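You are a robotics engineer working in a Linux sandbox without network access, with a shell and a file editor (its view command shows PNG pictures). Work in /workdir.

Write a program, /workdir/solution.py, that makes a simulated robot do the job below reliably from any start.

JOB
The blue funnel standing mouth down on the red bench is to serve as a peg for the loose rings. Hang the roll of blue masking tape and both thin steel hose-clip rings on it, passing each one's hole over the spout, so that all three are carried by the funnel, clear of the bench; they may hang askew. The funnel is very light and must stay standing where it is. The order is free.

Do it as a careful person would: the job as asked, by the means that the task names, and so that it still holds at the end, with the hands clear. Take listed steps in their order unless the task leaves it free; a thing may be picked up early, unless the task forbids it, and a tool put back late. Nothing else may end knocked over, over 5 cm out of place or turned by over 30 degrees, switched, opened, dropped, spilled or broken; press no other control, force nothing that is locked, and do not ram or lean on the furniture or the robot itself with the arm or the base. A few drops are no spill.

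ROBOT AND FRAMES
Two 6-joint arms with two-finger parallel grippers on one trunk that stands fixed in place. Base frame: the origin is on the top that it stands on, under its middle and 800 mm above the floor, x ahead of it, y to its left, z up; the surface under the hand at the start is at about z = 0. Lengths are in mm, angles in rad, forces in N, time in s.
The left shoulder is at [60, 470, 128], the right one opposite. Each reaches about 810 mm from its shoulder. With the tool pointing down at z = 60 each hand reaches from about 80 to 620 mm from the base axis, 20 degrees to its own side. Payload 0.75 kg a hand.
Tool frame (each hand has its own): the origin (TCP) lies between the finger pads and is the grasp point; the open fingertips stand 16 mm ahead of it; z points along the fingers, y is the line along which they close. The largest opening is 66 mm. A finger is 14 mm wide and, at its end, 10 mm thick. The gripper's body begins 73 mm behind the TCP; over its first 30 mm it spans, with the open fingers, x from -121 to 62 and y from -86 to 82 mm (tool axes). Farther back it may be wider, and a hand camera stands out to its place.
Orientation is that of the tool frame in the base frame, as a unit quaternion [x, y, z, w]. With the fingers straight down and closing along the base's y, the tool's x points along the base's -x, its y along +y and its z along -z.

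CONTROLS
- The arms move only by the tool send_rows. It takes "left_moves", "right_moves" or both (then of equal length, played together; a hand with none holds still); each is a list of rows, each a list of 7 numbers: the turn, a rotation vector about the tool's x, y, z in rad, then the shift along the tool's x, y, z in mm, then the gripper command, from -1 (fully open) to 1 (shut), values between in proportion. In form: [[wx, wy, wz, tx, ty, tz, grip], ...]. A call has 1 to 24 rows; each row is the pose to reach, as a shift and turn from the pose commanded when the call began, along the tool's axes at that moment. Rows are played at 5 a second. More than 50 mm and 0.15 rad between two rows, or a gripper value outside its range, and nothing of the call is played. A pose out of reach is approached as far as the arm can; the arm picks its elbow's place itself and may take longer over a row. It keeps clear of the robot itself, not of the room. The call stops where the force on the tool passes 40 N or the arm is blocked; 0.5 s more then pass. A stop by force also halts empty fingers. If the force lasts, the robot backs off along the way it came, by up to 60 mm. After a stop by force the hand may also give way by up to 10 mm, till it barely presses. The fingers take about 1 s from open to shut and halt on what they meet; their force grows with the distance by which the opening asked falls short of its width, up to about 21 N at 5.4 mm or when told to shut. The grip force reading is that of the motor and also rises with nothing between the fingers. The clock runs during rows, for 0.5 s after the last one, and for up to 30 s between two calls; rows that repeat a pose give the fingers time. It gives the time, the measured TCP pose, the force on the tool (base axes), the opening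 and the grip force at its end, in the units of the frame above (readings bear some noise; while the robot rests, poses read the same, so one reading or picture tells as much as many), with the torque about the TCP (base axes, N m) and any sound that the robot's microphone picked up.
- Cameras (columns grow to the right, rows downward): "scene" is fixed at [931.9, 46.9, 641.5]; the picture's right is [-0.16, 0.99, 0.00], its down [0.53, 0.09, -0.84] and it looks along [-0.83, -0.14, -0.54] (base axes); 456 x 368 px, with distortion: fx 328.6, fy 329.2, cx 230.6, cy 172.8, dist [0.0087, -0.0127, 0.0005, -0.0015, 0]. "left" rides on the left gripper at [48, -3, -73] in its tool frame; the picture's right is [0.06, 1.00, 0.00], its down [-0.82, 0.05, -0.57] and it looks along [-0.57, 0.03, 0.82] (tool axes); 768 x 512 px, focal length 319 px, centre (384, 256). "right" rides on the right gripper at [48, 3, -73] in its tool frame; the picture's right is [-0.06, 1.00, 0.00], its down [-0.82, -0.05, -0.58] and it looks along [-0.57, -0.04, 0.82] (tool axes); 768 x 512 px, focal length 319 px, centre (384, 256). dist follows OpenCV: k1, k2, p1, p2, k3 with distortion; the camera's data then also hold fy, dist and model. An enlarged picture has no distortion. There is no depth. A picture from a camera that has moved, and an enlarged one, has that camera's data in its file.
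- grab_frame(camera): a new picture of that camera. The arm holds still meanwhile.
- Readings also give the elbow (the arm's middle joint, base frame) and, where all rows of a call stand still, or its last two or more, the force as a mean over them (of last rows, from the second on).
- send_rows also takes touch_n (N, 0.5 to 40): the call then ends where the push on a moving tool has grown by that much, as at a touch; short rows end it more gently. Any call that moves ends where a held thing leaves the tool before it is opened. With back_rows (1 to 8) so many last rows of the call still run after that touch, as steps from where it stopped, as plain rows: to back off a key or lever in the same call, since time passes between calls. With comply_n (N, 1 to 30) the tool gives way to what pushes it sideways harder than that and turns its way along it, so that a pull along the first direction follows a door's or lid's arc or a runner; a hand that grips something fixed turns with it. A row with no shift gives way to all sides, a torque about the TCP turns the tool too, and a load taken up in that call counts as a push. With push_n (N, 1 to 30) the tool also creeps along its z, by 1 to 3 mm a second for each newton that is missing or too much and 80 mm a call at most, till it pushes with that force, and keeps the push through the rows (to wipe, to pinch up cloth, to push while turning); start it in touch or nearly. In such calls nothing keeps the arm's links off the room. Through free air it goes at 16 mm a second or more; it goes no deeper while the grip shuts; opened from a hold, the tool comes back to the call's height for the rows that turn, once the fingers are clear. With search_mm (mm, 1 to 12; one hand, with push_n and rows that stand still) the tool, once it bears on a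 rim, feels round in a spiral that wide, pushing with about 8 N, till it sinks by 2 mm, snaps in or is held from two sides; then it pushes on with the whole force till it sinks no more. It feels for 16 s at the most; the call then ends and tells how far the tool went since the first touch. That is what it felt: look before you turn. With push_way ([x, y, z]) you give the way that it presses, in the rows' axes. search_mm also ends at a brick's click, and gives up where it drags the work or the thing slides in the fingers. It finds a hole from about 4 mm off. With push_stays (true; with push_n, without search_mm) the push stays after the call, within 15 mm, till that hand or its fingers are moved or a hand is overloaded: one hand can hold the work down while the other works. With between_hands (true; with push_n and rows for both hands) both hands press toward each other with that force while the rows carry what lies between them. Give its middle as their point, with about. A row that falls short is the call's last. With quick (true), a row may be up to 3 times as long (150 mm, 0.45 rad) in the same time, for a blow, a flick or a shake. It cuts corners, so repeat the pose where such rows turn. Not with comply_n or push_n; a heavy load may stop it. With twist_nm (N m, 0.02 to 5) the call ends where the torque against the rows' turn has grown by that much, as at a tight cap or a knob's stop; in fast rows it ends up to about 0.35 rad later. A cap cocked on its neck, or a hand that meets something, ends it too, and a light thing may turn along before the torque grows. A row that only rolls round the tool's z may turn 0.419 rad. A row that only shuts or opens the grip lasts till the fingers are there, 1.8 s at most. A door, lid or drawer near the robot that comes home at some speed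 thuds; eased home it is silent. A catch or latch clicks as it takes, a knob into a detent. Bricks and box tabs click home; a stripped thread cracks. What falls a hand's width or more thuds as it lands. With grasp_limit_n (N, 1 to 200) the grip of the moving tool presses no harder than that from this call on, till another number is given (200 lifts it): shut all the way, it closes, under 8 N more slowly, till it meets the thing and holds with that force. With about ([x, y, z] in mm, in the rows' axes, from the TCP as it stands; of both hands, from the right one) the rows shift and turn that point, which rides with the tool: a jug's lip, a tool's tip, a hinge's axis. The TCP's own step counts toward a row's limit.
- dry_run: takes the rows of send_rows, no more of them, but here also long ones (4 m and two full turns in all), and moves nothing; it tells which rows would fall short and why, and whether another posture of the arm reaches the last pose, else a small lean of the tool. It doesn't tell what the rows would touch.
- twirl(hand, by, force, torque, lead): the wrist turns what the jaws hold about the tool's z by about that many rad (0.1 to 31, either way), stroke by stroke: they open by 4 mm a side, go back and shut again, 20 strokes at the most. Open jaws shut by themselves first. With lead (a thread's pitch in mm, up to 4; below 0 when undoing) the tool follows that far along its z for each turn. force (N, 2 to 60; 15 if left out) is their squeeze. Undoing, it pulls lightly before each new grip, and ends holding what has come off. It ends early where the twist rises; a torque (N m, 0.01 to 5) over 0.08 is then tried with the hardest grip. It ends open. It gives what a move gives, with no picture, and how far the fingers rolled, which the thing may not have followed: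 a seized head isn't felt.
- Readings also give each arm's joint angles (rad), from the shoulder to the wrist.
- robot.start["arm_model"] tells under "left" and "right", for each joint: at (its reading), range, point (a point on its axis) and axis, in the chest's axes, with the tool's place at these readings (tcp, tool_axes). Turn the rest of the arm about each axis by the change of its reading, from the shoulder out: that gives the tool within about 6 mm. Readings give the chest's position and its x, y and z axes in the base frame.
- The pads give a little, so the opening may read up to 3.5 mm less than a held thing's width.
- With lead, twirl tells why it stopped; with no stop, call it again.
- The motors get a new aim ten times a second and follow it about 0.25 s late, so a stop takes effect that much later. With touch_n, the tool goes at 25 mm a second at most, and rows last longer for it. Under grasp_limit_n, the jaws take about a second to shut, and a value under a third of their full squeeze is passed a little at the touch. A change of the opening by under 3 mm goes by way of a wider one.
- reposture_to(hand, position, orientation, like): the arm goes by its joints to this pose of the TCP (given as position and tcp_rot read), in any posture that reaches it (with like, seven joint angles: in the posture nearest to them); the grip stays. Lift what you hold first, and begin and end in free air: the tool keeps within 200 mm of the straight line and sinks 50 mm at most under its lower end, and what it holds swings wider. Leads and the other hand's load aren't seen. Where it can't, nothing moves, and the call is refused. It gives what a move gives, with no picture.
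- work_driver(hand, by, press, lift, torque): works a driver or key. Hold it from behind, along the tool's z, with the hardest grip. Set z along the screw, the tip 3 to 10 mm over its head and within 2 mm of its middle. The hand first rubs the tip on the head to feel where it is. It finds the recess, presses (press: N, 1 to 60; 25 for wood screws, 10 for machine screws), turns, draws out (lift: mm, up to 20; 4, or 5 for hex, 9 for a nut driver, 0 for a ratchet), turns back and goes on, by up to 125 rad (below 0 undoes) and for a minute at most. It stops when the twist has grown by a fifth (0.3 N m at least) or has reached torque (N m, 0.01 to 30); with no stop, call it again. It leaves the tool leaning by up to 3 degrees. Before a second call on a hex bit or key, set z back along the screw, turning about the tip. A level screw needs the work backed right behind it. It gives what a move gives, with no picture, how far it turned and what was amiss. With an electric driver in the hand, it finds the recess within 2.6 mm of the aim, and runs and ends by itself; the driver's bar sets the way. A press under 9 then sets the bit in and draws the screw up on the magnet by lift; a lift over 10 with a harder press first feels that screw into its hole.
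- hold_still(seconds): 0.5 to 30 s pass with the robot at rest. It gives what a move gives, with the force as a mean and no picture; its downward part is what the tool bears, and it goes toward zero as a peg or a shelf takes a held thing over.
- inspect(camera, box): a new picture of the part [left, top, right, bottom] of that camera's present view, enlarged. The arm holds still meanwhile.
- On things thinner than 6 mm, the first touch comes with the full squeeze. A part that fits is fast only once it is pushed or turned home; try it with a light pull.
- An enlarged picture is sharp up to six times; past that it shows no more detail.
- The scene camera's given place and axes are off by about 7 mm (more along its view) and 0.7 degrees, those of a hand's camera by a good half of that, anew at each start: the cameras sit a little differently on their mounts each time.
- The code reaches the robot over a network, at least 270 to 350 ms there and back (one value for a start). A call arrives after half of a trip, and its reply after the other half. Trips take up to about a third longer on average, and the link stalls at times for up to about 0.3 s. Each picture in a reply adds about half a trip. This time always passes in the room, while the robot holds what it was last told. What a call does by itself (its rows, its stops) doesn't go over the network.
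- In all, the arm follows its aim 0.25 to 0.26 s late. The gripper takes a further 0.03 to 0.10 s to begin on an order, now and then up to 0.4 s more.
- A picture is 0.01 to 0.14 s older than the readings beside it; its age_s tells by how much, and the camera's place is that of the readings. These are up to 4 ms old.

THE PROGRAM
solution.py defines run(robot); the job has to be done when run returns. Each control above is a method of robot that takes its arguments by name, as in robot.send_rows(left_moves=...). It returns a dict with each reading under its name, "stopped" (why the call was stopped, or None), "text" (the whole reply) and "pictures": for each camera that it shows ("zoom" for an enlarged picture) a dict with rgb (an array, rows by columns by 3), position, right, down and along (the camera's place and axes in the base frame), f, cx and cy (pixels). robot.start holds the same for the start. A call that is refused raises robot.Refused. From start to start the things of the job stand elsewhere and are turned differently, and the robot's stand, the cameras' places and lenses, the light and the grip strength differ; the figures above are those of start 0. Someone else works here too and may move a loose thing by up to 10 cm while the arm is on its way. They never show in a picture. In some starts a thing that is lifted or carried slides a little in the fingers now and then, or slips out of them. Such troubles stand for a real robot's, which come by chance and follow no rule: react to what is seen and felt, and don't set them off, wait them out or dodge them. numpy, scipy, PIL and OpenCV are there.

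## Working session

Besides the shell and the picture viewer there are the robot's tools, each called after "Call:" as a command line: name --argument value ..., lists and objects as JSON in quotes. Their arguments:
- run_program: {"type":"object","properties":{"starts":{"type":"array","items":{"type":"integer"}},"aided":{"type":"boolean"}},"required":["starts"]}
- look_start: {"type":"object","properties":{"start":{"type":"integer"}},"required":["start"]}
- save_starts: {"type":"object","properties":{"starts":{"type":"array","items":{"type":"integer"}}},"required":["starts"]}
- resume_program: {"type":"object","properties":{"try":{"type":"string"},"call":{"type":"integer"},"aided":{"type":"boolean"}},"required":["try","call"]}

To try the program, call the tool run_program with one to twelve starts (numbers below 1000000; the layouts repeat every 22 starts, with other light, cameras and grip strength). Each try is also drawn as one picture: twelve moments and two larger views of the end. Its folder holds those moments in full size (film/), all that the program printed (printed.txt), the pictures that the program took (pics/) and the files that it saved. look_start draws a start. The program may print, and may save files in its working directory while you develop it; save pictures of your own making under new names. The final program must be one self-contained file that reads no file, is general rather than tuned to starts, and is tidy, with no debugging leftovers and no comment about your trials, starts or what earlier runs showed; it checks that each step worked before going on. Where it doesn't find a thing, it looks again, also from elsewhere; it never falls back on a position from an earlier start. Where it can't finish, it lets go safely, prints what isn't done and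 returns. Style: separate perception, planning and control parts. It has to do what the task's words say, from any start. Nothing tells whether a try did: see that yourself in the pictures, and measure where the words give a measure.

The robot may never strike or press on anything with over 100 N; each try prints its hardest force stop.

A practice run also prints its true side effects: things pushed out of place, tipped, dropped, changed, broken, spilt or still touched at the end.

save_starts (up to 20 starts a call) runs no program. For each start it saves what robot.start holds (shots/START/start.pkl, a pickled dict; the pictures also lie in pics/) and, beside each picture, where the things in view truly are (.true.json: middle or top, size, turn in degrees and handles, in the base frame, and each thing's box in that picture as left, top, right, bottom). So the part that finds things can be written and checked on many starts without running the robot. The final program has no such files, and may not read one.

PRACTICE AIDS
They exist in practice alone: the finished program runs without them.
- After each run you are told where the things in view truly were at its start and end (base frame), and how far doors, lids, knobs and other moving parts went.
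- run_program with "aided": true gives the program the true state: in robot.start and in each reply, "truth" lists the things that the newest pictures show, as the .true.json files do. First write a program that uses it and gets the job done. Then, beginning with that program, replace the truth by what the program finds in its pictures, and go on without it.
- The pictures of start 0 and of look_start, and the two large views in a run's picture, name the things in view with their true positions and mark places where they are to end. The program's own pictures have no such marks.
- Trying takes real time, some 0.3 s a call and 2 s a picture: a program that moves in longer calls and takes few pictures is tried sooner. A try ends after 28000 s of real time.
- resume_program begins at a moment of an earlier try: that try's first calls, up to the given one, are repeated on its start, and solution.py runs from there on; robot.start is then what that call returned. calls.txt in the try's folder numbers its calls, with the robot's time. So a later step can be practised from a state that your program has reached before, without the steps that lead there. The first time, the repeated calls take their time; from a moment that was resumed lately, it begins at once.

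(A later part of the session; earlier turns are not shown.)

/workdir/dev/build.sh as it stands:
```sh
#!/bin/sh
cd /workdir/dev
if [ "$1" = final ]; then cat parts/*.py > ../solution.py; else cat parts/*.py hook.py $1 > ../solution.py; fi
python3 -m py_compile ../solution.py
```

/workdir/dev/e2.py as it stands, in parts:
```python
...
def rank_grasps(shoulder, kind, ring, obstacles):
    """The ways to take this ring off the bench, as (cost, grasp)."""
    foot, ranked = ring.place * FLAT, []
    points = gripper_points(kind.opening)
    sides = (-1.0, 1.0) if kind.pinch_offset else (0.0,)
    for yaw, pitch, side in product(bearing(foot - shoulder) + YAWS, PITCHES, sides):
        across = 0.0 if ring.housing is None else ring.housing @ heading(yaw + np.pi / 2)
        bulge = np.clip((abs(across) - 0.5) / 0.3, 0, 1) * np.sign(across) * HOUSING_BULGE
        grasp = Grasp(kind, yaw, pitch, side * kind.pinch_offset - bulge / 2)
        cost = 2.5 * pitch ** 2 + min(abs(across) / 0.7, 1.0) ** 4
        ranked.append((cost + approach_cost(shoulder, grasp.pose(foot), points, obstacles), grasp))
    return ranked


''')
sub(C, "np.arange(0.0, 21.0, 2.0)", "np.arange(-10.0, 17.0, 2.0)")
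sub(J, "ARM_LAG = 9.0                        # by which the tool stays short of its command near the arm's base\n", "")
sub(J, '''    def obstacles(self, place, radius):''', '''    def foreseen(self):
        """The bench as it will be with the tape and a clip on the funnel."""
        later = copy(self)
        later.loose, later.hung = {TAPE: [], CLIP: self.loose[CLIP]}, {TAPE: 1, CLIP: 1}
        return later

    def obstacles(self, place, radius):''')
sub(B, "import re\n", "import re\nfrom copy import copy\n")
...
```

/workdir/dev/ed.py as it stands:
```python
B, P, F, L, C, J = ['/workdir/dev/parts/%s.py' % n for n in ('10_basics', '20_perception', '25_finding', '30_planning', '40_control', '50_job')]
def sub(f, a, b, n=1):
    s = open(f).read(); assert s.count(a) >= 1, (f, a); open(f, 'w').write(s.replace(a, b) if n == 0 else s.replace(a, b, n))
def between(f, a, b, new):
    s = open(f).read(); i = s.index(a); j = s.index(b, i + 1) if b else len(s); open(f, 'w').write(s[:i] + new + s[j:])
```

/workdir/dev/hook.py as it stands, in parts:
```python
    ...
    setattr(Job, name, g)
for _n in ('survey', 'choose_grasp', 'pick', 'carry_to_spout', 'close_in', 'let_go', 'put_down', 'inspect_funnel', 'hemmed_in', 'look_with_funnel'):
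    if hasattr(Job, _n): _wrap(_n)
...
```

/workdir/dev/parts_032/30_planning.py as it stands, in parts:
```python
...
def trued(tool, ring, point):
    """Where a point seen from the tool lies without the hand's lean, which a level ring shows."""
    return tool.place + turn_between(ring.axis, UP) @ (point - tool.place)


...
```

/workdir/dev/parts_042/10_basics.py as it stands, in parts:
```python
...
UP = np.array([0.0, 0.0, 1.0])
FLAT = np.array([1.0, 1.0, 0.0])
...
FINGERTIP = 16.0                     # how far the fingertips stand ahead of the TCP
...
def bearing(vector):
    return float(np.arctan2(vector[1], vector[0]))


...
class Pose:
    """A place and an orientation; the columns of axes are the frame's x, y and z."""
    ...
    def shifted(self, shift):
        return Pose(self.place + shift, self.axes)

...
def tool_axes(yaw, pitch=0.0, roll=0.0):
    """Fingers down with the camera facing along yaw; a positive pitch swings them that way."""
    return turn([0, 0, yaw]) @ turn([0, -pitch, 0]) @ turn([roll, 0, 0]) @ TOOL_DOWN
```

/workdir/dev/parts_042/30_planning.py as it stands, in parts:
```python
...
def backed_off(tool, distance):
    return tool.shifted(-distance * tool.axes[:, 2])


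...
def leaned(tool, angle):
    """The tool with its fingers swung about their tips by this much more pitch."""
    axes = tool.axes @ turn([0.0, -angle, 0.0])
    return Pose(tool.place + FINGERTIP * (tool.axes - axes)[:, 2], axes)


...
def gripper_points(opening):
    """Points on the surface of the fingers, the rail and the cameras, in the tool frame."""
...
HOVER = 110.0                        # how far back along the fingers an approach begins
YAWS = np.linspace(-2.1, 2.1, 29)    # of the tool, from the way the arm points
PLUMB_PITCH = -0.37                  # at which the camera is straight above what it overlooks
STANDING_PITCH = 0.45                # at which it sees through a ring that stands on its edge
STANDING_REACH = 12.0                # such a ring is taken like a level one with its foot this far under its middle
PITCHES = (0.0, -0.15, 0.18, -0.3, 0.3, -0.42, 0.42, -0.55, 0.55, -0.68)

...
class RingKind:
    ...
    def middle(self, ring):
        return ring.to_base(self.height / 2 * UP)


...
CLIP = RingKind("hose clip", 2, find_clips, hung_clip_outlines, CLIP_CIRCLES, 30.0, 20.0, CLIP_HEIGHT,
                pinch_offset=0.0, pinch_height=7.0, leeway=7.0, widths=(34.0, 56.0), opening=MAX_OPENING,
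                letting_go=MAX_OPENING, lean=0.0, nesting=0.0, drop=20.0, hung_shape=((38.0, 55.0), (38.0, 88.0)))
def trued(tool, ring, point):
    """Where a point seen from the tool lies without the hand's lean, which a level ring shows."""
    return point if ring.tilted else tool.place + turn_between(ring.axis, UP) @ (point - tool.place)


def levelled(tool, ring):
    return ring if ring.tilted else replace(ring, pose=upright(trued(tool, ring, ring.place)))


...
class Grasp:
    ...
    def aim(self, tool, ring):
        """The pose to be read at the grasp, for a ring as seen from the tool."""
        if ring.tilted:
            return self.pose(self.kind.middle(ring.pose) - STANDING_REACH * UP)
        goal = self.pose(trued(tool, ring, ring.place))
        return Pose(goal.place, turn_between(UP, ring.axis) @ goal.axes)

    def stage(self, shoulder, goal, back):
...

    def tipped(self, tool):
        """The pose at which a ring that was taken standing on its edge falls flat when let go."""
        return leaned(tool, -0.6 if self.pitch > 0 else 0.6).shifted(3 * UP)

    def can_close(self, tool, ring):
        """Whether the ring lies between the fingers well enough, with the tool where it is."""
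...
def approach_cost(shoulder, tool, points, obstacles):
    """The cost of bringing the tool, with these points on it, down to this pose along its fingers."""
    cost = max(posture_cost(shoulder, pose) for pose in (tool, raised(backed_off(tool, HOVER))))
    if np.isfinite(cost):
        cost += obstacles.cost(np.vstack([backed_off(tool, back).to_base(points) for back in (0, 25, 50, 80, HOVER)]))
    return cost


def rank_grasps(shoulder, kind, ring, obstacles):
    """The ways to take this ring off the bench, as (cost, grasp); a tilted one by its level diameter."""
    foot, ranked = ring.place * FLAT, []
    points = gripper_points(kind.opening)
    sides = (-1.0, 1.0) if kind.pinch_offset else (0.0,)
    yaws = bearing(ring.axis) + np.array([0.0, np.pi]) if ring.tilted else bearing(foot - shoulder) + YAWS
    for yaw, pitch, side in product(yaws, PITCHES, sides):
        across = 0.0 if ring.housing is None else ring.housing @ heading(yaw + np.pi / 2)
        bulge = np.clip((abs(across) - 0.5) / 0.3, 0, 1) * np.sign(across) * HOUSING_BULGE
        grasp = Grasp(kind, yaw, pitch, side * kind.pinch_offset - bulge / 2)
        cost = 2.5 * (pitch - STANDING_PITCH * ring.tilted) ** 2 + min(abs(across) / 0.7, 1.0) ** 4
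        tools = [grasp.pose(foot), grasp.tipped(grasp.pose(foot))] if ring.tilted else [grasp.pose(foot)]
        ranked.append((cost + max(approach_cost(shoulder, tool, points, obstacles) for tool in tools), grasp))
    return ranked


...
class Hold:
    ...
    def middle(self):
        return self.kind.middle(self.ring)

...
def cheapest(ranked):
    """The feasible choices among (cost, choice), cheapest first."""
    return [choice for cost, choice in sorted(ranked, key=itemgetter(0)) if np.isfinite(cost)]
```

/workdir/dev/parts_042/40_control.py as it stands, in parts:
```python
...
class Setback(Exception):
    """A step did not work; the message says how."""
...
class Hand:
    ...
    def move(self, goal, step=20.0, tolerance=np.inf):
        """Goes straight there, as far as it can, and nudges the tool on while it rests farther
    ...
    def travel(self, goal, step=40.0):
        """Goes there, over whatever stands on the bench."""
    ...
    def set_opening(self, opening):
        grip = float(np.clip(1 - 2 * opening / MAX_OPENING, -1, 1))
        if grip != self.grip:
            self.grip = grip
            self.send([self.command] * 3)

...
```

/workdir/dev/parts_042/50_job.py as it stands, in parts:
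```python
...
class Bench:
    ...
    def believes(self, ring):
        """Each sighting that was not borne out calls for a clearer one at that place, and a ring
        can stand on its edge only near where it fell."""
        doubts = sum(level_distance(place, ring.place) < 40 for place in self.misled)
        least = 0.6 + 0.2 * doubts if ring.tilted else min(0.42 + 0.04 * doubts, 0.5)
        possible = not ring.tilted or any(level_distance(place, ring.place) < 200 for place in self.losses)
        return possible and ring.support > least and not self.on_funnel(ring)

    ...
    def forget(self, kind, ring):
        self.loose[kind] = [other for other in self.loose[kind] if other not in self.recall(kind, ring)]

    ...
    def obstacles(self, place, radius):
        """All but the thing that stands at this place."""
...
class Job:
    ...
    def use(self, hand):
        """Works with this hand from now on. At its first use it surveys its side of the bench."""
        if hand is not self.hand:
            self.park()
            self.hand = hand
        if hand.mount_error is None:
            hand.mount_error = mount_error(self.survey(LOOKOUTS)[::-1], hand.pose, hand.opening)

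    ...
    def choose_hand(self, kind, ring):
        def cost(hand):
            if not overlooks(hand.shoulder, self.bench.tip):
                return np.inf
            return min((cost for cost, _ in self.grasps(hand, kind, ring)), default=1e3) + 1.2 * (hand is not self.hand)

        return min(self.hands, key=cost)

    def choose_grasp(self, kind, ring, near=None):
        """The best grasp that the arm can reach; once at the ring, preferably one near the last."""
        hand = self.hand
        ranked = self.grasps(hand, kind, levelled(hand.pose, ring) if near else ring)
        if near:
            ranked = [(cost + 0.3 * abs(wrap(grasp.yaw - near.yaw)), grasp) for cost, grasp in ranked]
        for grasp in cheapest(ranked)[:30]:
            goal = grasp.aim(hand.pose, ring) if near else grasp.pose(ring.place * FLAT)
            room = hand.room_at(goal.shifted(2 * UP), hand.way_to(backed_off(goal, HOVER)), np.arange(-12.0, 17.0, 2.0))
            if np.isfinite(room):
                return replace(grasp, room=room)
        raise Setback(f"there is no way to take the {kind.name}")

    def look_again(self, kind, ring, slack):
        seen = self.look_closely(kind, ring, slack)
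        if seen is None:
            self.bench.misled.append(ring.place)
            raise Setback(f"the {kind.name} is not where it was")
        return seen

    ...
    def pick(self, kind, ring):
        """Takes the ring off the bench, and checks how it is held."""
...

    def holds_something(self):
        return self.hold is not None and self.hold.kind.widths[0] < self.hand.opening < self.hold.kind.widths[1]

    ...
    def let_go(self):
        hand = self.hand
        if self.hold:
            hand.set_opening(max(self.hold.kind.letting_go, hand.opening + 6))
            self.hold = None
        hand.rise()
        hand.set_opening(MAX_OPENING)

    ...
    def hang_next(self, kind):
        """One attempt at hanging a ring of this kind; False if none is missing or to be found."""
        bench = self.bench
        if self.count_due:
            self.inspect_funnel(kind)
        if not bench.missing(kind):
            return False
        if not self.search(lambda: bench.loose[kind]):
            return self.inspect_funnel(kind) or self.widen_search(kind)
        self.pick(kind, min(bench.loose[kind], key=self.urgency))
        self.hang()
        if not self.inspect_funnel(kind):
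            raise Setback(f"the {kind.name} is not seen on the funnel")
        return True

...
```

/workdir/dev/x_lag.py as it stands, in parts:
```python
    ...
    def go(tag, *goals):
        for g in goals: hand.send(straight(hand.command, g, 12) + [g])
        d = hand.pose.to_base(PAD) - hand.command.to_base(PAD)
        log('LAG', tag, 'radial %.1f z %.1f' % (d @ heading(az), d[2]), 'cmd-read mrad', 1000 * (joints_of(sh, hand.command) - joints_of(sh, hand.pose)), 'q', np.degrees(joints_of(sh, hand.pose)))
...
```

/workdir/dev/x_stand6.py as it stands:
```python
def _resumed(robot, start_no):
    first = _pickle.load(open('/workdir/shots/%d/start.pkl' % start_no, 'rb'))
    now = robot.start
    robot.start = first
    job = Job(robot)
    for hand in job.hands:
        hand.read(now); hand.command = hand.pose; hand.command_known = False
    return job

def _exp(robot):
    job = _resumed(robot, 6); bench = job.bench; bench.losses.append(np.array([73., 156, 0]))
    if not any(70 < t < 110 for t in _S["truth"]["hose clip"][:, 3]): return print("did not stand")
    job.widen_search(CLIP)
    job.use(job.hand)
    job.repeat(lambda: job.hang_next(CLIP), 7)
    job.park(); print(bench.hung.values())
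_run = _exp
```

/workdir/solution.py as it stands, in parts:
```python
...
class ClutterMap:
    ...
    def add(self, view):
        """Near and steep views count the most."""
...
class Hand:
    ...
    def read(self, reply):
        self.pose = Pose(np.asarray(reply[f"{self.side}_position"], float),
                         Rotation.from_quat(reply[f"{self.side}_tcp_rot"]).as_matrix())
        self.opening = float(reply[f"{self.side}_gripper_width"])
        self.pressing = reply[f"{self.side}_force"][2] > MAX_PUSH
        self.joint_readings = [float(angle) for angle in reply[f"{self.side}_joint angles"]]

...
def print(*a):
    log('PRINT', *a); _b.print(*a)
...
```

```bash
cd /workdir/dev; cat > /tmp/e.py <<'E'
from ed import *
sub(L, """STANDING_PITCH = 0.45                # at which it sees through a ring that stands on its edge
STANDING_REACH = 12.0                # such a ring is taken like a level one with its foot this far under its middle
""", "")
sub(L, "return point if ring.tilted else tool.place", "return tool.place")
sub(L, "return ring if ring.tilted else replace(", "return replace(")
sub(L, """        if ring.tilted:
            return self.pose(self.kind.middle(ring.pose) - STANDING_REACH * UP)
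""", "")
sub(L, '''    def tipped(self, tool):
        """The pose at which a ring that was taken standing on its edge falls flat when let go."""
        return leaned(tool, -0.6 if self.pitch > 0 else 0.6).shifted(3 * UP)

''', "")
sub(L, "as (cost, grasp); a tilted one by its level diameter.", "as (cost, grasp).")
sub(L, """    yaws = bearing(ring.axis) + np.array([0.0, np.pi]) if ring.tilted else bearing(foot - shoulder) + YAWS
    for yaw, pitch, side in product(yaws, PITCHES, sides):""", """    for yaw, pitch, side in product(bearing(foot - shoulder) + YAWS, PITCHES, sides):""")
sub(L, """        cost = 2.5 * (pitch - STANDING_PITCH * ring.tilted) ** 2 + min(abs(across) / 0.7, 1.0) ** 4
        tools = [grasp.pose(foot), grasp.tipped(grasp.pose(foot))] if ring.tilted else [grasp.pose(foot)]
        ranked.append((cost + max(approach_cost(shoulder, tool, points, obstacles) for tool in tools), grasp))
    return ranked
""", '''        cost = 2.5 * pitch ** 2 + min(abs(across) / 0.7, 1.0) ** 4
        ranked.append((cost + approach_cost(shoulder, grasp.pose(foot), points, obstacles), grasp))
    return ranked


def rank_strokes(shoulder, clip, obstacles):
    """Strokes of the shut fingers that tip over a clip standing on its edge, as (cost, (from, to))."""
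    crown, points, ranked = clip.place * FLAT + 24 * UP, gripper_points(0.0), []
    for way, yaw, pitch in product((-1, 1), bearing(crown - shoulder) + YAWS[::2], PITCHES):
        axes = tool_axes(yaw, pitch)
        stroke = [Pose(crown + way * shift * clip.axis * FLAT - FINGERTIP * axes[:, 2], axes) for shift in (-36, 24)]
        cost = 2.5 * pitch ** 2 + sum(approach_cost(shoulder, tool, points, obstacles) for tool in stroke)
        ranked.append((cost, stroke))
    return ranked
''')
sub(J, """        if ring.tilted:
            hand.move(grasp.tipped(hand.pose), step=10)
            self.let_go()
            raise Setback(f"the {kind.name} stood on its edge and had to be tipped over")
""", "")
sub(J, '''    def holds_something(self):''', '''    def tip_over(self, clip):
        """Lays a clip that stands on its edge flat, with a stroke of the shut fingers."""
        self.use(self.choose_hand(CLIP, clip))
        hand, bench = self.hand, self.bench
        bench.forget(CLIP, clip)
        strokes = cheapest(rank_strokes(hand.shoulder, clip, bench.obstacles(clip.place * FLAT, CLIP.outer)))
        if not strokes:
            raise Setback("there is no way to tip the standing clip over")
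        hand.travel(backed_off(strokes[0][0], HOVER))
        shift = (self.look_again(CLIP, clip, 50).place - clip.place) * FLAT
        bench.misled.append(clip.place)
        hand.set_opening(0.0)
        for pose in (backed_off(strokes[0][0], 45), *strokes[0]):
            hand.move(pose.shifted(shift), step=8)
        self.let_go()

    def holds_something(self):''')
sub(J, """        self.pick(kind, min(bench.loose[kind], key=self.urgency))
""", """        ring = min(bench.loose[kind], key=self.urgency)
        if ring.tilted:
            self.tip_over(ring)
            return True
        self.pick(kind, ring)
""")
sub(J, "least = 0.6 + 0.2 * doubts if", "least = min(0.65 + 0.1 * doubts, 0.85) if")
E
PYTHONPATH=. python3 /tmp/e.py; sed -i 's/    job.widen_search(CLIP)$/    job.widen_search(CLIP); keep = job.finders; job.finders = keep[-1:]/; s/    job.use(job.hand)$/    job.use(job.hand); job.finders = keep/; s/lambda: job.hang_next(CLIP), 7/lambda: not bench.hung[CLIP] and job.hang_next(CLIP), 5/' x_stand6.py; tail -8 x_stand6.py; sed -i "s/'look_with_funnel')/'look_with_funnel', 'tip_over')/" hook.py; ./build.sh x_stand6.py
```

```text
def _exp(robot):
    job = _resumed(robot, 6); bench = job.bench; bench.losses.append(np.array([73., 156, 0]))
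    if not any(70 < t < 110 for t in _S["truth"]["hose clip"][:, 3]): return print("did not stand")
    job.widen_search(CLIP); keep = job.finders; job.finders = keep[-1:]
    job.use(job.hand); job.finders = keep
    job.repeat(lambda: not bench.hung[CLIP] and job.hang_next(CLIP), 5)
    job.park(); print(bench.hung.values())
_run = _exp
```

Call:
resume_program --try "040_start6" --call 92 --aided true

```text
start 6: the program ran to its end; ended at 533 s after 116 calls; force stops 0; side effects: none; picture: runs/043_start6/film.png
truly, at the start (base frame, mm): masking tape middle [271.0, 263.0, 13.0], turned 78.0 degrees; funnel middle [253.0, 106.0, 63.0], turned 8.0 degrees; hose clip middle [117.0, -7.0, 6.0], turned -136.0 degrees; hose clip middle [64.0, 177.0, 6.0], turned -74.0 degrees; tin of brake grease middle [515.0, -430.0, 15.0], turned -80.0 degrees; pink shop rag middle [404.0, -605.0, 14.0]; caliper guide pin middle [435.0, -329.0, 7.0], turned -99.0 degrees; measuring jug middle [605.0, -525.0, 73.0], turned -20.0 degrees; blue C-clamp middle [307.0, -318.0, 13.0], turned -88.0 degrees; black worn brake pad middle [195.0, -480.0, 5.0], turned -97.0 degrees; brake fluid bottle middle [650.0, -385.0, 112.0], turned -82.0 degrees; old dirty brake caliper right sleeve middle [285.0, 379.0, 35.0], slid to 0.0 (shut 0.0, open 58.0); old dirty brake caliper bleed screw middle [333.0, 402.0, 39.0], turned to 0.0 degrees (shut 0.0, open 90.0); rusty worn brake pad middle [200.0, -305.0, 5.0], turned -82.0 degrees; steel parts dish middle [530.0, -240.0, 21.0], turned -90.0 degrees; old dirty brake caliper piston middle [263.0, 429.0, 37.0], slid to 8.4 (shut 0.0, open 16.0)
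truly, at the end (base frame, mm): masking tape middle [271.0, 263.0, 13.0], turned 78.0 degrees; funnel middle [253.0, 107.0, 63.0], turned 8.0 degrees; hose clip middle [44.0, 164.0, 6.0], turned 46.0 degrees; hose clip middle [248.0, 115.0, 64.0], turned -31.0 degrees; tin of brake grease middle [515.0, -430.0, 15.0], turned -80.0 degrees; pink shop rag middle [404.0, -605.0, 14.0]; caliper guide pin middle [435.0, -329.0, 7.0], turned -99.0 degrees; measuring jug middle [605.0, -525.0, 73.0], turned -20.0 degrees; blue C-clamp middle [307.0, -318.0, 13.0], turned -88.0 degrees; old dirty brake caliper bleed screw middle [333.0, 402.0, 39.0], turned to 0.0 degrees (shut 0.0, open 90.0); old dirty brake caliper right sleeve middle [285.0, 379.0, 35.0], slid to 0.0 (shut 0.0, open 58.0); old dirty brake caliper piston middle [263.0, 429.0, 37.0], slid to 8.4 (shut 0.0, open 16.0); old dirty brake caliper middle [264.0, 429.0, 36.0], turned -94.0 degrees; black worn brake pad middle [195.0, -480.0, 5.0], turned -97.0 degrees; clean new outer brake pad middle [442.0, 407.0, 41.0], turned -110.0 degrees; brake fluid bottle middle [650.0, -385.0, 112.0], turned -82.0 degrees
truly, parts that move: old dirty brake caliper right sleeve slides from 0 (shut) to 58 (open) mm: 0 at the start, 0 to 0 on the way, 0 at the end; old dirty brake caliper bleed screw turns from 0 (shut) to 90 (open) degrees: 0 at the start, 0 to 0 on the way, 0 at the end; old dirty brake caliper piston slides from 0 (shut) to 16 (open) mm: 8.4 at the start, 8.4 to 8.4 on the way, 8.4 at the end; C-clamp screw turns from 0 (shut) to 16920 (open) degrees: 0 at the start, 0 to 0 on the way, 0 at the end; C-clamp foot slides from 0 (shut) to 118 (open) mm: 0 at the start, 0 to 0 on the way, 0 at the end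; old dirty brake caliper left sleeve slides from 0 (shut) to 58 (open) mm: 0 at the start, 0 to 0 on the way, 0 at the end; old rusty brake caliper right sleeve slides from 0 (shut) to 58 (open) mm: 0 at the start, 0 to 0 on the way, 0 at the end; old rusty brake caliper left sleeve slides from 0 (shut) to 58 (open) mm: 0 at the start, 0 to 0 on the way, 0 at the end
Trying again: the hose clip is not where it was.
Trying again: the hose clip is not in the fingers.
Trying again: stopped in row 10 (left hand): the held thing left the tool.
dict_values([0, 1])
```

```bash
cd /workdir; sed -n '/> tip_over/,$p' runs/043_start6/log.txt | grep -vE "^ +err|choose_grasp hose|fit funnel|fit spout|let_go|fit tape|look [0-9]" | cut -c1-150 | grep -vE "fit (clip|tape) s=0.[34]" | head -100
```

```text
> tip_over 
  #15 rows l n=11 d=[184.1 -66.8  39.6] t=286.0 p=[100.5 140.6 148.6] w=65.9 F=[ 2. -2.  6.] 
     fit tilted s=0.89 at [ 58.  129.8  16.6] tilt [50.8 26.6] | in tool [  1.8 -43.8 131.7] [ 9.1 56.6]
     fit tilted s=0.90 at [ 57.7 130.2  16.5] tilt [51.2 25.8] | in tool [  2.2 -44.  131.8] [ 8.3 56.7]
  #17 rows l n=3 d=[0. 0. 0.] t=294.7 p=[100.1 141.3 145.3] w=0.0 F=[ 1. -4.  6.] 
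  #18 rows l n=13 d=[ 9.7 -7.3 64.8] t=298.1 p=[ 89.9 146.9  83.9] w=0.0 F=[ 1. -1.  6.] 
  #19 rows l n=10 d=[ 0.2  0.4 45.3] t=301.2 p=[ 89.1 147.7  38.1] w=0.0 F=[ 0. -3.  7.] 
  #20 rows l n=13 d=[-11.4 -60.1  -4.2] t=304.6 p=[ 37.4 122.   38.6] w=0.0 F=[ 2. 12. -1.] 
      truth hose clip [ 48. 151.   6.] t0 [148. 269.   6.] t0
  #21 rows l n=13 d=[  0.6   0.6 -97.1] t=308.2 p=[ 36.8 121.9 124. ] w=0.0 F=[-1. -1. -8.] 
  #22 rows l n=7 d=[  1.7   0.9 -76.2] t=310.4 p=[ 36.6 122.8 200.5] w=0.0 F=[ 1. -0. -7.] 
  #23 rows l n=3 d=[0. 0. 0.] t=312.6 p=[ 36.6 122.3 201.6] w=65.6 F=[ 0. -1. -7.] 
< tip_over  cpu 10.4
> tip_over 
  #24 rows l n=7 d=[29.5 38.5 68.6] t=318.6 p=[ 62.7 162.8 146.7] w=65.6 F=[-0. -2.  7.] 
PRINT Trying again: the hose clip is not where it was.
  #26 rows l n=4 d=[ -0.   -0.5 -32.7] t=324.4 p=[ 61.6 168.1 166.1] w=65.6 F=[ 1. -0. -9.] 
  #27 rows l n=4 d=[ -5.5   0.2 -33.5] t=326.1 p=[ 60.9 168.  199.9] w=65.6 F=[-0. -1. -8.] 
     fit clip s=0.89 at [ 31.  128.9   7.1] tilt [-1.3  6.4] | in tool [  9.3 -45.  193.6] [-3.1  1.9]
     fit clip s=0.51 at [123.7 245.4  -5.3] tilt [-2.1  2.2] | in tool [ 75.4  89.  195.9] [-6.6 -0.6]
     fit clip s=0.51 at [123.2 245.3  -4.5] tilt [-2.   2.3] | in tool [ 76.5  89.1 196. ] [-6.7 -0.6]
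> pick hose clip 
< choose_grasp yaw -1.06 pitch 0.18 off 0 room 16 cpu 1.2
  #31 rows l n=7 d=[ 15.8 -42.8  86.1] t=346.1 p=[ 20.8 147.8 124.8] w=65.6 F=[-0. -2.  6.] 
     fit clip s=0.89 at [ 27.3 136.5   4.4] tilt [0.8 6.1] | in tool [  6.9  -0.6 120.5] [-4.9  3.8]
< choose_grasp yaw -1.07 pitch 0.00 off 0 room 16 cpu 1.1
  #35 rows l n=3 d=[  5.6  16.6 -11.1] t=351.9 p=[ 32.1 161.2 126.3] w=65.6 F=[ -2. -12.  -1.] 
     fit clip s=0.90 at [ 31.7 135.7   4.9] tilt [-1.6  6.1] | in tool [-13.6  -5.7 123.1] [ 1.8 -1.7]
  #37 rows l n=8 d=[ 1.3 -2.7 71.7] t=356.7 p=[ 29.5 153.9  63.8] w=65.6 F=[ 1. -2.  7.] 
     fit clip s=0.92 at [ 31.1 139.6   4.2] tilt [-0.5  5.8] | in tool [-7.9 -3.8 60.3] [-0.3  0.7]
  #39 rows l n=4 d=[-3.8  0.9 23.7] t=360.5 p=[ 30.6 148.6  40.8] w=65.6 F=[-2. -2.  7.] 
     fit clip s=0.93 at [ 31.7 140.7   3.5] tilt [-0.4  5.8] | in tool [-4.5 -1.7 37.5] [0.2 0.6]
  #41 rows l n=4 d=[-2.4  1.4 21.8] t=364.1 p=[ 34.3 144.9  19. ] w=65.6 F=[-1. -3.  5.] 
  #42 rows l n=2 d=[-4.8 -4.9 -3.5] t=365.3 p=[ 33.2 143.2  19.2] w=65.6 F=[2. 7. 1.] 
     fit clip s=0.94 at [ 32.  141.6   3.2] tilt [-0.4  5.8] | in tool [ 0.5 -0.9 16.1] [-0.1  0.1]
     can_close off 2.1 -0.9 1.9
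  #44 rows l n=3 d=[0. 0. 0.] t=369.6 p=[ 33.2 142.1  19.7] w=39.8 F=[ 1. 10.  0.] 
  #45 rows l n=7 d=[ -1.5  -0.9 -40.7] t=371.8 p=[ 32.9 146.6  51.1] w=29.6 F=[-1.  0. -9.] 
      truth hose clip [ 44. 164.   6.] t0 [148. 269.   6.] t0
PRINT Trying again: the hose clip is not in the fingers.
  #46 rows l n=3 d=[0. 0. 0.] t=373.9 p=[ 32.7 145.9  51.8] w=65.6 F=[-2. -3. -7.] 
  #47 rows l n=13 d=[  0.1  -0.2 -90.7] t=377.4 p=[ 32.9 155.8 141. ] w=65.6 F=[ 1. -1. -9.] 
  #48 rows l n=6 d=[ -4.8  -2.1 -59. ] t=379.5 p=[ 32.5 156.4 199.5] w=65.6 F=[ 1. -1. -7.] 
> pick hose clip 
< choose_grasp yaw -0.25 pitch -0.15 off 0 room 16 cpu 0.8
  #50 rows l n=16 d=[ 30.8 143.7  76.7] t=386.1 p=[142.6 242.5 125.3] w=65.6 F=[ 0. -1.  7.] 
     fit clip s=0.94 at [139.3 249.5   1.2] tilt [-2.3  1.2] | in tool [-13.6   5.3 123.2] [10.9  0.9]
< choose_grasp yaw -2.29 pitch -0.30 off 0 room 16 cpu 0.7
  #54 rows l n=24 d=[ 40.3 -22.6 -72.3] t=394.9 p=[108.6 228.7 198.7] w=65.6 F=[ 0. 10. -5.] 
  #55 rows l n=9 d=[-22.8  -9.5  76.6] t=397.6 p=[103.5 226.7 121.7] w=65.6 F=[-1. -2.  6.] 
     fit clip s=0.97 at [129.1 248.7  -2.5] tilt [-0.3  1.5] | in tool [ -6.5   0.4 128.1] [18.3  0.9]
  #57 rows l n=8 d=[-2.7 -3.2 67.7] t=401.5 p=[115.8 241.3  56.9] w=65.6 F=[ 0. -2.  6.] 
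     fit clip s=0.99 at [130.6 252.9  -1.6] tilt [-5.   2.9] | in tool [ 0.   3.6 61. ] [15.4 -4.8]
  #59 rows l n=4 d=[-0.4 -6.6 22.8] t=405.1 p=[115.6 250.   35.4] w=65.6 F=[ 0. -0.  6.] 
     fit clip s=1.00 at [129.2 254.4  -2.3] tilt [-1.7  3.8] | in tool [-0.9  4.5 39.4] [19.6  1.6]
  #61 rows l n=4 d=[ 2.1 -0.  23.6] t=409.1 p=[122.9 254.3  15.7] w=65.6 F=[-3. -4. 21.] 
     fit clip s=0.98 at [130.5 255.7  -1.4] tilt [-1.6  3.4] | in tool [ 0.1  4.5 18.1] [17. -0.]
     can_close off 0.2 4.6 0.4
     can_close off 0.2 4.6 0.4
  #63 rows l n=2 d=[ 0.5  0.1 -1.9] t=412.4 p=[122.9 254.3  15.7] w=65.6 F=[-2. -5. 14.] 
  #64 rows l n=2 d=[ 0.5  0.1 -1.9] t=413.8 p=[122.9 254.4  15.8] w=65.6 F=[-2. -6.  5.] 
  #65 rows l n=3 d=[0. 0. 0.] t=415.7 p=[122.6 256.9  15.6] w=39.1 F=[-1. -0.  1.] 
      truth hose clip [ 44. 164.   6.] t0 [145. 275.   6.] t0
  #66 rows l n=7 d=[ -1.5   1.1 -39. ] t=418.0 p=[114.7 252.5  46.3] w=39.1 F=[ 1. -1. -9.] 
      truth hose clip [ 44. 164.   6.] t0 [137. 270.  37.] t1
     fit held s=0.33 at [119.  256.9  28.7] tilt [-1.8  3.5] | in tool [ 0.2  0.1 18.4] [17.6 -0.9]
< pick  cpu 11.5
> carry_to_spout
  #69 rows l n=22 d=[  -3.9  219.3 -127.3] t=424.4 p=[115.4 250.5 199.8] w=30.2 F=[ 1. -6.  4.] stopped in row 10 (left hand): the held thing left the
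    TEXT []
      truth hose clip [ 44. 164.   6.] t0 [103. 363.   5.] t175
PRINT Trying again: stopped in row 10 (left hand): the held thing left the tool.
  #70 rows l n=3 d=[0. 0. 0.] t=426.2 p=[115.3 251.2 199.1] w=66.2 F=[-0. -6.  5.] 
  #71 rows l n=2 d=[ 0. -0.  0.] t=427.5 p=[115.3 251.3 199. ] w=66.2 F=[ 1. -4.  3.] 
  #72 rows l n=2 d=[ 0.   0.6 -1.9] t=428.8 p=[115.3 251.5 199. ] w=66.2 F=[ 1.  4. -7.] 
     fit clip s=0.91 at [ 90.2 332.6  -6. ] tilt [1.5 2.9] | in tool [-15.7 -80.1 205.7] [19.3  1.5]
     fit clip s=0.90 at [ 34.4 139.6   6.6] tilt [-1.6  6.3] | in tool [-187.5    5.8  145.2] [19.7 -3. ]
> pick hose clip 
< choose_grasp yaw -1.20 pitch -0.55 off 0 room 16 cpu 0.6
  #75 rows l n=2 d=[ 0.4  0.  -1.2] t=441.3 p=[115.3 251.5 200.5] w=66.2 F=[ 1.  2. -3.] 
  #76 reposture [115.3 251.5 200.5] [115.2 251.5 200.5] None
  #77 rows l n=21 d=[-11.5 -19.6  91.6] t=447.5 p=[113.7 273.2 108.8] w=66.2 F=[ 0. -2.  6.] 
     fit clip s=0.93 at [ 95.4 342.5  -8.3] tilt [-1.1  1.4] | in tool [ -1.5   8.2 136.2] [31.5 -0.5]
< choose_grasp yaw -1.31 pitch -0.68 off 0 room 16 cpu 0.6
  #81 rows l n=3 d=[-8.  -2.2  8. ] t=452.5 p=[112.1 273.3  95.5] w=66.2 F=[-2. 11. -1.] 
     fit clip s=0.92 at [ 94.9 343.9  -9.8] tilt [-1.1  1.3] | in tool [ -7.4   1.5 127.2] [36.2 -0.2]
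  #83 rows l n=8 d=[ 2.2 -0.3 71.2] t=457.1 p=[100.9 312.6  43.1] w=66.2 F=[ 1. -3.  6.] 
     fit clip s=0.93 at [ 94.4 347.3  -8.2] tilt [-1.4  1.4] | in tool [-4.1  1.8 61.5] [36.3 -0.3]
  #85 rows l n=4 d=[ 2.3  1.6 24.4] t=461.2 p=[ 98.2 328.8  24.8] w=66.2 F=[-0. -2.  6.] 
     fit clip s=0.92 at [ 94.1 348.8  -7.6] tilt [-1.4  1.1] | in tool [-4.7  0.8 37.2] [36.2 -0.2]
  #87 rows l n=3 d=[ 0.7  0.4 21.5] t=465.0 p=[ 96.2 341.3   9.6] w=65.5 F=[-0. -8. 14.] 
     fit clip s=0.94 at [ 94.2 349.5  -7. ] tilt [-1.7  1.4] | in tool [-4.1  0.  17.8] [36.3  0.3]
     can_close off 0.7 0.1 -0.5
  #89 rows l n=2 d=[ 1.2  0.  -1.6] t=468.4 p=[ 96.2 341.3   9.7] w=65.5 F=[-1. -7. 10.] 
  #90 rows l n=3 d=[0. 0. 0.] t=470.2 p=[ 97.7 342.3   9.7] w=38.9 F=[ 0. -3.  7.] 
      truth hose clip [ 44. 164.   6.] t0 [105. 364.   5.] t175
  #91 rows l n=7 d=[ -2.7  -0.2 -39.9] t=472.5 p=[101.  323.3  33.8] w=38.9 F=[  0.   2. -10.] 
      truth hose clip [ 44. 164.   6.] t0 [107. 345.  29.] t174
     fit held s=0.32 at [ 98.8 331.7  18.4] tilt [-2.   3.8] | in tool [-3.7  0.  17.1] [38.8  0.4]
< pick  cpu 12.7
```

```bash
cd /workdir/dev; sed -n '330,$p' parts/20_perception.py; awk 'length>120{print FILENAME": "FNR}' parts/*.py; ./build.sh final; wc -l ../solution.py; cat > unused.py <<'E'
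import ast,re,collections
s=open('/workdir/solution.py').read(); t=ast.parse(s)
names=set()
for n in ast.walk(t):
    if isinstance(n,(ast.FunctionDef,ast.ClassDef)): names.add(n.name)
    if isinstance(n,ast.alias): names.add(n.name)
    if isinstance(n,ast.Name) and isinstance(n.ctx,ast.Store): names.add(n.id)
    if isinstance(n,ast.Attribute) and isinstance(n.ctx,ast.Store): names.add(n.attr)
print([n for n in names if len(re.findall(r'\b%s\b'%n,s))<2])
for f in ast.walk(t):
    if isinstance(f,ast.FunctionDef):
        st={n.id for n in ast.walk(f) if isinstance(n,ast.Name) and isinstance(n.ctx,ast.Store)}|{a.arg for a in f.args.args}
        ld={n.id for n in ast.walk(f) if isinstance(n,ast.Name) and isinstance(n.ctx,ast.Load)}
        if st-ld-{'_','self'}: print(f.name,st-ld-{'_','self'})
E
python3 unused.py; ./build.sh
```

```text
    change = np.zeros(5)
    for reach in reaches:
        pose = posed(change)
        outlines = outlines_from(pose.to_local(view.camera.place))
        points, normals, targets, total = match_outlines(view, pose, outlines, reach)
        if len(points) < 8:
            return Sighting(pose, 0.0)
        width = max(tolerance / 2, reach * scale / 6)
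        change = least_squares(residuals, change, args=(width,), x_scale=[1, 1, 1, 0.02, 0.02], max_nfev=25).x
    return Sighting(posed(change), float((np.abs(misfit(change)) < tolerance).sum() / total))


# ---- matching circles to edges of any colour --------------------------------

TAPE_CIRCLES = ((TAPE_OUTER, TAPE_HEIGHT), (TAPE_CORE, TAPE_HEIGHT), (TAPE_INNER, TAPE_HEIGHT), (TAPE_INNER, 0.0))
CLIP_CIRCLES = tuple(product((CLIP_RADIUS - 0.4, CLIP_RADIUS + 0.4), (CLIP_HEIGHT, 0.0)))


def edge_field(view, scale):
    """Per pixel, a vector at twice the angle that the edge there faces; it is longest on clear edges."""
    image = cv2.GaussianBlur(np.log(view.colours + 15), (0, 0), max(0.2 * scale, 0.6))
    slopes = (cv2.Sobel(image, -1, 1, 0) + 1j * cv2.Sobel(image, -1, 0, 1)) * scale / 8
    size = (np.abs(slopes) ** 2).sum(2)
    field = (slopes ** 2).sum(2) / (cv2.GaussianBlur(size, (0, 0), 0.8 * scale) + size + 0.08 ** 2)
    return np.dstack([field.real, field.imag]) * view.channels["free"][..., None]


def posed_rings(frame, states):
    """Places and axes for states (x, y, z, swing, roll): turned about the frame's y and x, then shifted."""
    axes = frame.axes @ Rotation.from_euler("YX", states[:, 3:]).as_matrix()
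    return frame.place + (axes @ states[:, :3, None])[..., 0], axes


def state_of(frame, ring):
    swing, roll, _ = Rotation.from_matrix(frame.axes.T @ ring.axes).as_euler("YXZ")
    return np.r_[frame.to_local(ring.place) @ turn([0, swing, 0]) @ turn([roll, 0, 0]), swing, roll]


def edge_scores(view, field, places, axes, circles):
    """For each of many poses of a ring, how well its circles run along edges."""
    points, tangents = (np.vstack(part) for part in zip(*(circle(*each, full_turn(36)) for each in circles)))
    here, ahead = (view.project(places[:, None] + local @ axes.swapaxes(1, 2))
                   for local in (points, points + tangents))
    facing = cv2.remap(field, here.astype(np.float32), None, cv2.INTER_LINEAR) @ [1, 1j]
    return -(facing * (unit(ahead - here) @ [1, -1j]) ** 2).real.mean(1)


def fit_circles(view, circles, frame, states, penalty, coarse=False):
    """The ring whose circles lie best on edges, less the penalty of its state; it is sought from
    the given states on, within their bounds."""
    scale, bounds = view.scale_at(frame.place), (states.min(0), states.max(0))
    edges = edge_field(view, scale)
    steps = np.array(list(product((-1, 0, 1), repeat=5))) * [0.8, 1.2, 1.2, 0.05, 0.05]
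    for blur, stride in ((1.5, 2.0), (1.1, 1.5)) * coarse + ((0.8, 1.0), (0.6, 0.5), (0.4, 0.3), (0.2, 0.0)):
        field = cv2.GaussianBlur(edges, (0, 0), blur * scale)
        scores = edge_scores(view, field, *posed_rings(frame, states), circles) - penalty(states)
        best = states[np.argsort(-scores)[:25]]
        states = np.unique(np.clip(np.vstack(best[:, None] + stride * steps), *bounds).round(3), axis=0)
    places, axes = posed_rings(frame, best)
    return Sighting(Pose(places[0], axes[0]), scores.max())


# ---- the hand's own camera --------------------------------------------------

def mount_error(views, tool, opening):
    """How far a hand's camera sits from its given place (tool frame), from pictures of the
    open fingers over different parts of the bench; zero if the fingers do not stand out."""
    view = views[0]
    paint = np.max([other.channels["paint"] for other in views], 0)
    view.channels["fingers"] = np.clip(paint, 0.1, 0.7)
    points, tangents = [], []
    for side in (-1, 1):
        corners = finger_outline(tool, opening, side)
        for start, end, share, count in ((1, 0, 0.45, 20), (2, 3, 0.9, 10), (3, 4, 0.4, 20)):
            run = corners[end] - corners[start]
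            points.append(corners[start] + np.linspace(0.08, share, count)[:, None] * run)
            tangents.append(np.tile(unit(run) * side * (1 if start > end else -1), (count, 1)))
    points, tangents = np.vstack(points), np.vstack(tangents)

    def misfit(shift):
        return ((view.project(points - shift) - targets) * normals).sum(1)

    shift = np.zeros(3)
    for reach in (35, 12, 5):
        pixels = view.project(points - shift)
        normals = unit(view.project(points - shift + 0.1 * tangents) - pixels)[:, ::-1] * [1, -1]
        offsets = np.arange(-reach, reach + 0.1, 0.5)
        probes = (pixels[:, None] + offsets[:, None] * normals[:, None]).astype(np.float32)
        profiles = cv2.remap(view.channels["fingers"], probes[..., 0], probes[..., 1], cv2.INTER_LINEAR)
        moves, strength = best_offsets(edge_response(profiles, 0.15), offsets)
        targets = pixels + moves[:, None] * normals
        shift = least_squares(lambda s: misfit(s) * (strength > 1), shift, loss="cauchy", f_scale=reach / 6).x
    agreed = (np.abs(misfit(shift)) < 1.5) & (strength > 1)
    return shift @ tool.axes if agreed.mean() > 0.7 else np.zeros(3)
1805 ../solution.py
['__matmul__', 'numpy']
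clip_outlines {'eye'}
hung_clip_outlines {'eye'}
```

Call:
run_program --starts '[78,79,80,81,82,83,84,85,86,87,88,89]' --aided true

```text
start 78: the program ran to its end; ended at 402 s after 155 calls; force stops 0; side effects: none; picture: runs/044_start78/film.png
truly, at the start (base frame, mm): masking tape middle [260.0, 243.0, 13.0], turned -9.0 degrees; funnel middle [223.0, 89.0, 63.0], turned -176.0 degrees; hose clip middle [112.0, -36.0, 6.0], turned 179.0 degrees; hose clip middle [78.0, 177.0, 6.0], turned -23.0 degrees; spray button middle [441.0, 523.0, 214.0], slid to -0.0 (shut 0.0, open 3.0); C-clamp screw middle [278.0, -477.0, 13.0], turned to 0.0 degrees (shut 0.0, open 16920.0); tin of brake grease middle [515.0, -430.0, 15.0], turned -80.0 degrees; pink shop rag middle [404.0, -605.0, 14.0]; caliper guide pin middle [435.0, -329.0, 7.0], turned -99.0 degrees; C-clamp foot middle [274.0, -371.0, 13.0], slid to 0.0 (shut 0.0, open 118.0); measuring jug middle [605.0, -525.0, 73.0], turned -20.0 degrees; blue C-clamp middle [307.0, -318.0, 13.0], turned -88.0 degrees; lid middle [650.0, -385.0, 216.0], turned -82.0 degrees; brake cleaner can middle [441.0, 523.0, 103.0], turned -160.0 degrees; black worn brake pad middle [195.0, -480.0, 5.0], turned -97.0 degrees; old dirty brake caliper bleed screw middle [333.0, 402.0, 39.0], turned to 0.0 degrees (shut 0.0, open 90.0)
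truly, at the end (base frame, mm): masking tape middle [230.0, 91.0, 45.0], turned -86.0 degrees; funnel middle [222.0, 88.0, 63.0], turned -176.0 degrees; hose clip middle [237.0, 91.0, 76.0], turned 117.0 degrees; hose clip middle [235.0, 81.0, 65.0], turned 18.0 degrees; C-clamp screw middle [278.0, -477.0, 13.0], turned to 0.0 degrees (shut 0.0, open 16920.0); tin of brake grease middle [515.0, -430.0, 15.0], turned -80.0 degrees; pink shop rag middle [404.0, -605.0, 14.0]; caliper guide pin middle [435.0, -329.0, 7.0], turned -99.0 degrees; C-clamp foot middle [274.0, -371.0, 13.0], slid to 0.0 (shut 0.0, open 118.0); measuring jug middle [605.0, -525.0, 73.0], turned -20.0 degrees; blue C-clamp middle [307.0, -318.0, 13.0], turned -88.0 degrees; lid middle [650.0, -385.0, 216.0], turned -82.0 degrees; brake cleaner can middle [441.0, 523.0, 103.0], turned -160.0 degrees; black worn brake pad middle [195.0, -480.0, 5.0], turned -97.0 degrees; old dirty brake caliper middle [264.0, 429.0, 36.0], turned -94.0 degrees; brake fluid bottle middle [650.0, -385.0, 112.0], turned -82.0 degrees
truly, parts that move: spray button slides from 0 (shut) to 3 (open) mm: -0 at the start, -0 to -0 on the way, -0 at the end; C-clamp screw turns from 0 (shut) to 16920 (open) degrees: 0 at the start, 0 to 0 on the way, 0 at the end; C-clamp foot slides from 0 (shut) to 118 (open) mm: 0 at the start, 0 to 0 on the way, 0 at the end; old dirty brake caliper bleed screw turns from 0 (shut) to 90 (open) degrees: 0 at the start, 0 to 0 on the way, 0 at the end; old dirty brake caliper left sleeve slides from 0 (shut) to 58 (open) mm: 0 at the start, 0 to 0 on the way, 0 at the end; old dirty brake caliper piston slides from 0 (shut) to 16 (open) mm: 8.4 at the start, 8.4 to 8.4 on the way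, 8.4 at the end; old dirty brake caliper right sleeve slides from 0 (shut) to 58 (open) mm: 0 at the start, 0 to 0 on the way, 0 at the end; vernier slider slides from 0 (shut) to 150 (open) mm: 30 at the start, 30 to 30 on the way, 30 at the end
Trying again: the roll of tape is not where it was.
Trying again: the hose clip is not in the fingers.
Done: roll of tape, 1 of 1 seen hanging on the funnel.
Done: hose clip, 2 of 2 seen hanging on the funnel.

start 79: the program ran to its end; ended at 488 s after 201 calls; force stops 0; side effects: none; picture: runs/044_start79/film.png
truly, at the start (base frame, mm): masking tape middle [263.0, 255.0, 13.0], turned 88.0 degrees; funnel middle [205.0, 85.0, 63.0], turned -90.0 degrees; hose clip middle [81.0, 63.0, 6.0], turned 28.0 degrees; hose clip middle [30.0, 281.0, 6.0], turned 152.0 degrees; C-clamp screw middle [278.0, -477.0, 13.0], turned to 0.0 degrees (shut 0.0, open 16920.0); tin of brake grease middle [515.0, -430.0, 15.0], turned -80.0 degrees; pink shop rag middle [404.0, -605.0, 14.0]; caliper guide pin middle [435.0, -329.0, 7.0], turned -99.0 degrees; C-clamp foot middle [274.0, -371.0, 13.0], slid to 0.0 (shut 0.0, open 118.0); measuring jug middle [605.0, -525.0, 73.0], turned -20.0 degrees; blue C-clamp middle [307.0, -318.0, 13.0], turned -88.0 degrees; lid middle [650.0, -385.0, 216.0], turned -82.0 degrees; black worn brake pad middle [195.0, -480.0, 5.0], turned -97.0 degrees; brake fluid bottle middle [650.0, -385.0, 112.0], turned -82.0 degrees; rusty worn brake pad middle [200.0, -305.0, 5.0], turned -82.0 degrees; old dirty brake caliper right sleeve middle [285.0, 379.0, 35.0], slid to 0.0 (shut 0.0, open 58.0)
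truly, at the end (base frame, mm): masking tape middle [204.0, 95.0, 46.0], turned 36.0 degrees; funnel middle [209.0, 84.0, 63.0], turned -90.0 degrees; hose clip middle [212.0, 86.0, 73.0], turned -166.0 degrees; hose clip middle [208.0, 104.0, 65.0], turned -160.0 degrees; C-clamp screw middle [278.0, -477.0, 13.0], turned to 0.0 degrees (shut 0.0, open 16920.0); tin of brake grease middle [515.0, -430.0, 15.0], turned -80.0 degrees; pink shop rag middle [404.0, -605.0, 14.0]; caliper guide pin middle [435.0, -329.0, 7.0], turned -99.0 degrees; C-clamp foot middle [274.0, -371.0, 13.0], slid to 0.0 (shut 0.0, open 118.0); measuring jug middle [605.0, -525.0, 73.0], turned -20.0 degrees; blue C-clamp middle [307.0, -318.0, 13.0], turned -88.0 degrees; old dirty brake caliper right sleeve middle [285.0, 379.0, 35.0], slid to 0.0 (shut 0.0, open 58.0); lid middle [650.0, -385.0, 216.0], turned -82.0 degrees; old dirty brake caliper piston middle [263.0, 429.0, 37.0], slid to 8.4 (shut 0.0, open 16.0); old dirty brake caliper middle [264.0, 429.0, 36.0], turned -94.0 degrees; black worn brake pad middle [195.0, -480.0, 5.0], turned -97.0 degrees
truly, parts that move: C-clamp screw turns from 0 (shut) to 16920 (open) degrees: 0 at the start, 0 to 0 on the way, 0 at the end; C-clamp foot slides from 0 (shut) to 118 (open) mm: 0 at the start, 0 to 0 on the way, 0 at the end; old dirty brake caliper right sleeve slides from 0 (shut) to 58 (open) mm: 0 at the start, 0 to 0 on the way, 0 at the end; old dirty brake caliper piston slides from 0 (shut) to 16 (open) mm: 8.4 at the start, 8.4 to 8.4 on the way, 8.4 at the end; old dirty brake caliper bleed screw turns from 0 (shut) to 90 (open) degrees: 0 at the start, 0 to 0 on the way, 0 at the end; old dirty brake caliper left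 sleeve slides from 0 (shut) to 58 (open) mm: 0 at the start, 0 to 0 on the way, 0 at the end; old rusty brake caliper piston slides from 0 (shut) to 16 (open) mm: 8.4 at the start, 8.4 to 8.4 on the way, 8.4 at the end; old rusty brake caliper left sleeve slides from 0 (shut) to 58 (open) mm: 0 at the start, 0 to 0 on the way, 0 at the end
Trying again: the roll of tape is not where it was.
Trying again: stopped in row 8 (left hand): the held thing left the tool.
Done: roll of tape, 1 of 1 seen hanging on the funnel.
Done: hose clip, 2 of 2 seen hanging on the funnel.

start 80: the program ran to its end; ended at 470 s after 182 calls; force stops 0; side effects: none; picture: runs/044_start80/film.png
truly, at the start (base frame, mm): masking tape middle [270.0, 250.0, 13.0], turned -90.0 degrees; funnel middle [228.0, 86.0, 63.0], turned 88.0 degrees; hose clip middle [124.0, -127.0, 6.0], turned 14.0 degrees; hose clip middle [34.0, 173.0, 6.0], turned 55.0 degrees; C-clamp screw middle [278.0, -477.0, 13.0], turned to 0.0 degrees (shut 0.0, open 16920.0); tin of brake grease middle [515.0, -430.0, 15.0], turned -80.0 degrees; pink shop rag middle [404.0, -605.0, 14.0]; caliper guide pin middle [435.0, -329.0, 7.0], turned -99.0 degrees; C-clamp foot middle [274.0, -371.0, 13.0], slid to 0.0 (shut 0.0, open 118.0); measuring jug middle [605.0, -525.0, 73.0], turned -20.0 degrees; blue C-clamp middle [307.0, -318.0, 13.0], turned -88.0 degrees; lid middle [650.0, -385.0, 216.0], turned -82.0 degrees; old dirty brake caliper bleed screw middle [333.0, 402.0, 39.0], turned to 0.0 degrees (shut 0.0, open 90.0); black worn brake pad middle [195.0, -480.0, 5.0], turned -97.0 degrees; brake fluid bottle middle [650.0, -385.0, 112.0], turned -82.0 degrees; clean new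 outer brake pad middle [442.0, 407.0, 41.0], turned -110.0 degrees
truly, at the end (base frame, mm): masking tape middle [231.0, 78.0, 47.0], turned -78.0 degrees; funnel middle [228.0, 86.0, 63.0], turned 88.0 degrees; hose clip middle [226.0, 69.0, 75.0], turned -40.0 degrees; hose clip middle [229.0, 68.0, 65.0], turned 15.0 degrees; brake cleaner can middle [441.0, 523.0, 103.0], turned -160.0 degrees; old dirty brake caliper middle [264.0, 429.0, 36.0], turned -94.0 degrees; clean new outer brake pad middle [442.0, 407.0, 41.0], turned -110.0 degrees; C-clamp foot middle [274.0, -371.0, 13.0], slid to 0.0 (shut 0.0, open 118.0); blue C-clamp middle [307.0, -318.0, 13.0], turned -88.0 degrees; clean new inner brake pad middle [486.0, 391.0, 41.0], turned -110.0 degrees; C-clamp screw middle [278.0, -477.0, 13.0], turned to 0.0 degrees (shut 0.0, open 16920.0); caliper guide pin middle [435.0, -329.0, 7.0], turned -99.0 degrees; grey-brown brake caliper middle [504.0, 384.0, 36.0], turned -110.0 degrees; grey-brown brake caliper right sleeve middle [511.0, 329.0, 35.0], slid to 0.0 (shut 0.0, open 58.0); rusty worn brake pad middle [200.0, -305.0, 5.0], turned -82.0 degrees; lid middle [650.0, -385.0, 216.0], turned -82.0 degrees
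truly, parts that move: C-clamp screw turns from 0 (shut) to 16920 (open) degrees: 0 at the start, 0 to 0 on the way, 0 at the end; C-clamp foot slides from 0 (shut) to 118 (open) mm: 0 at the start, 0 to 0 on the way, 0 at the end; old dirty brake caliper bleed screw turns from 0 (shut) to 90 (open) degrees: 0 at the start, 0 to 0 on the way, 0 at the end; old dirty brake caliper left sleeve slides from 0 (shut) to 58 (open) mm: 0 at the start, 0 to 0 on the way, 0 at the end; old dirty brake caliper piston slides from 0 (shut) to 16 (open) mm: 8.4 at the start, 8.4 to 8.4 on the way, 8.4 at the end; old dirty brake caliper right sleeve slides from 0 (shut) to 58 (open) mm: 0 at the start, 0 to 0 on the way, 0 at the end; vernier slider slides from 0 (shut) to 150 (open) mm: 30 at the start, 30 to 30 on the way, 30 at the end; old rusty brake caliper left sleeve slides from 0 (shut) to 58 (open) mm: 0 at the start, 0 to 0 on the way, 0 at the end
Trying again: something is in the right hand's way.
While letting go: stopped in row 5 (right hand): the held thing left the tool.
Done: roll of tape, 1 of 1 seen hanging on the funnel.
Done: hose clip, 2 of 2 seen hanging on the funnel.

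start 81: the program ran to its end; ended at 376 s after 132 calls; force stops 0; side effects: none; picture: runs/044_start81/film.png
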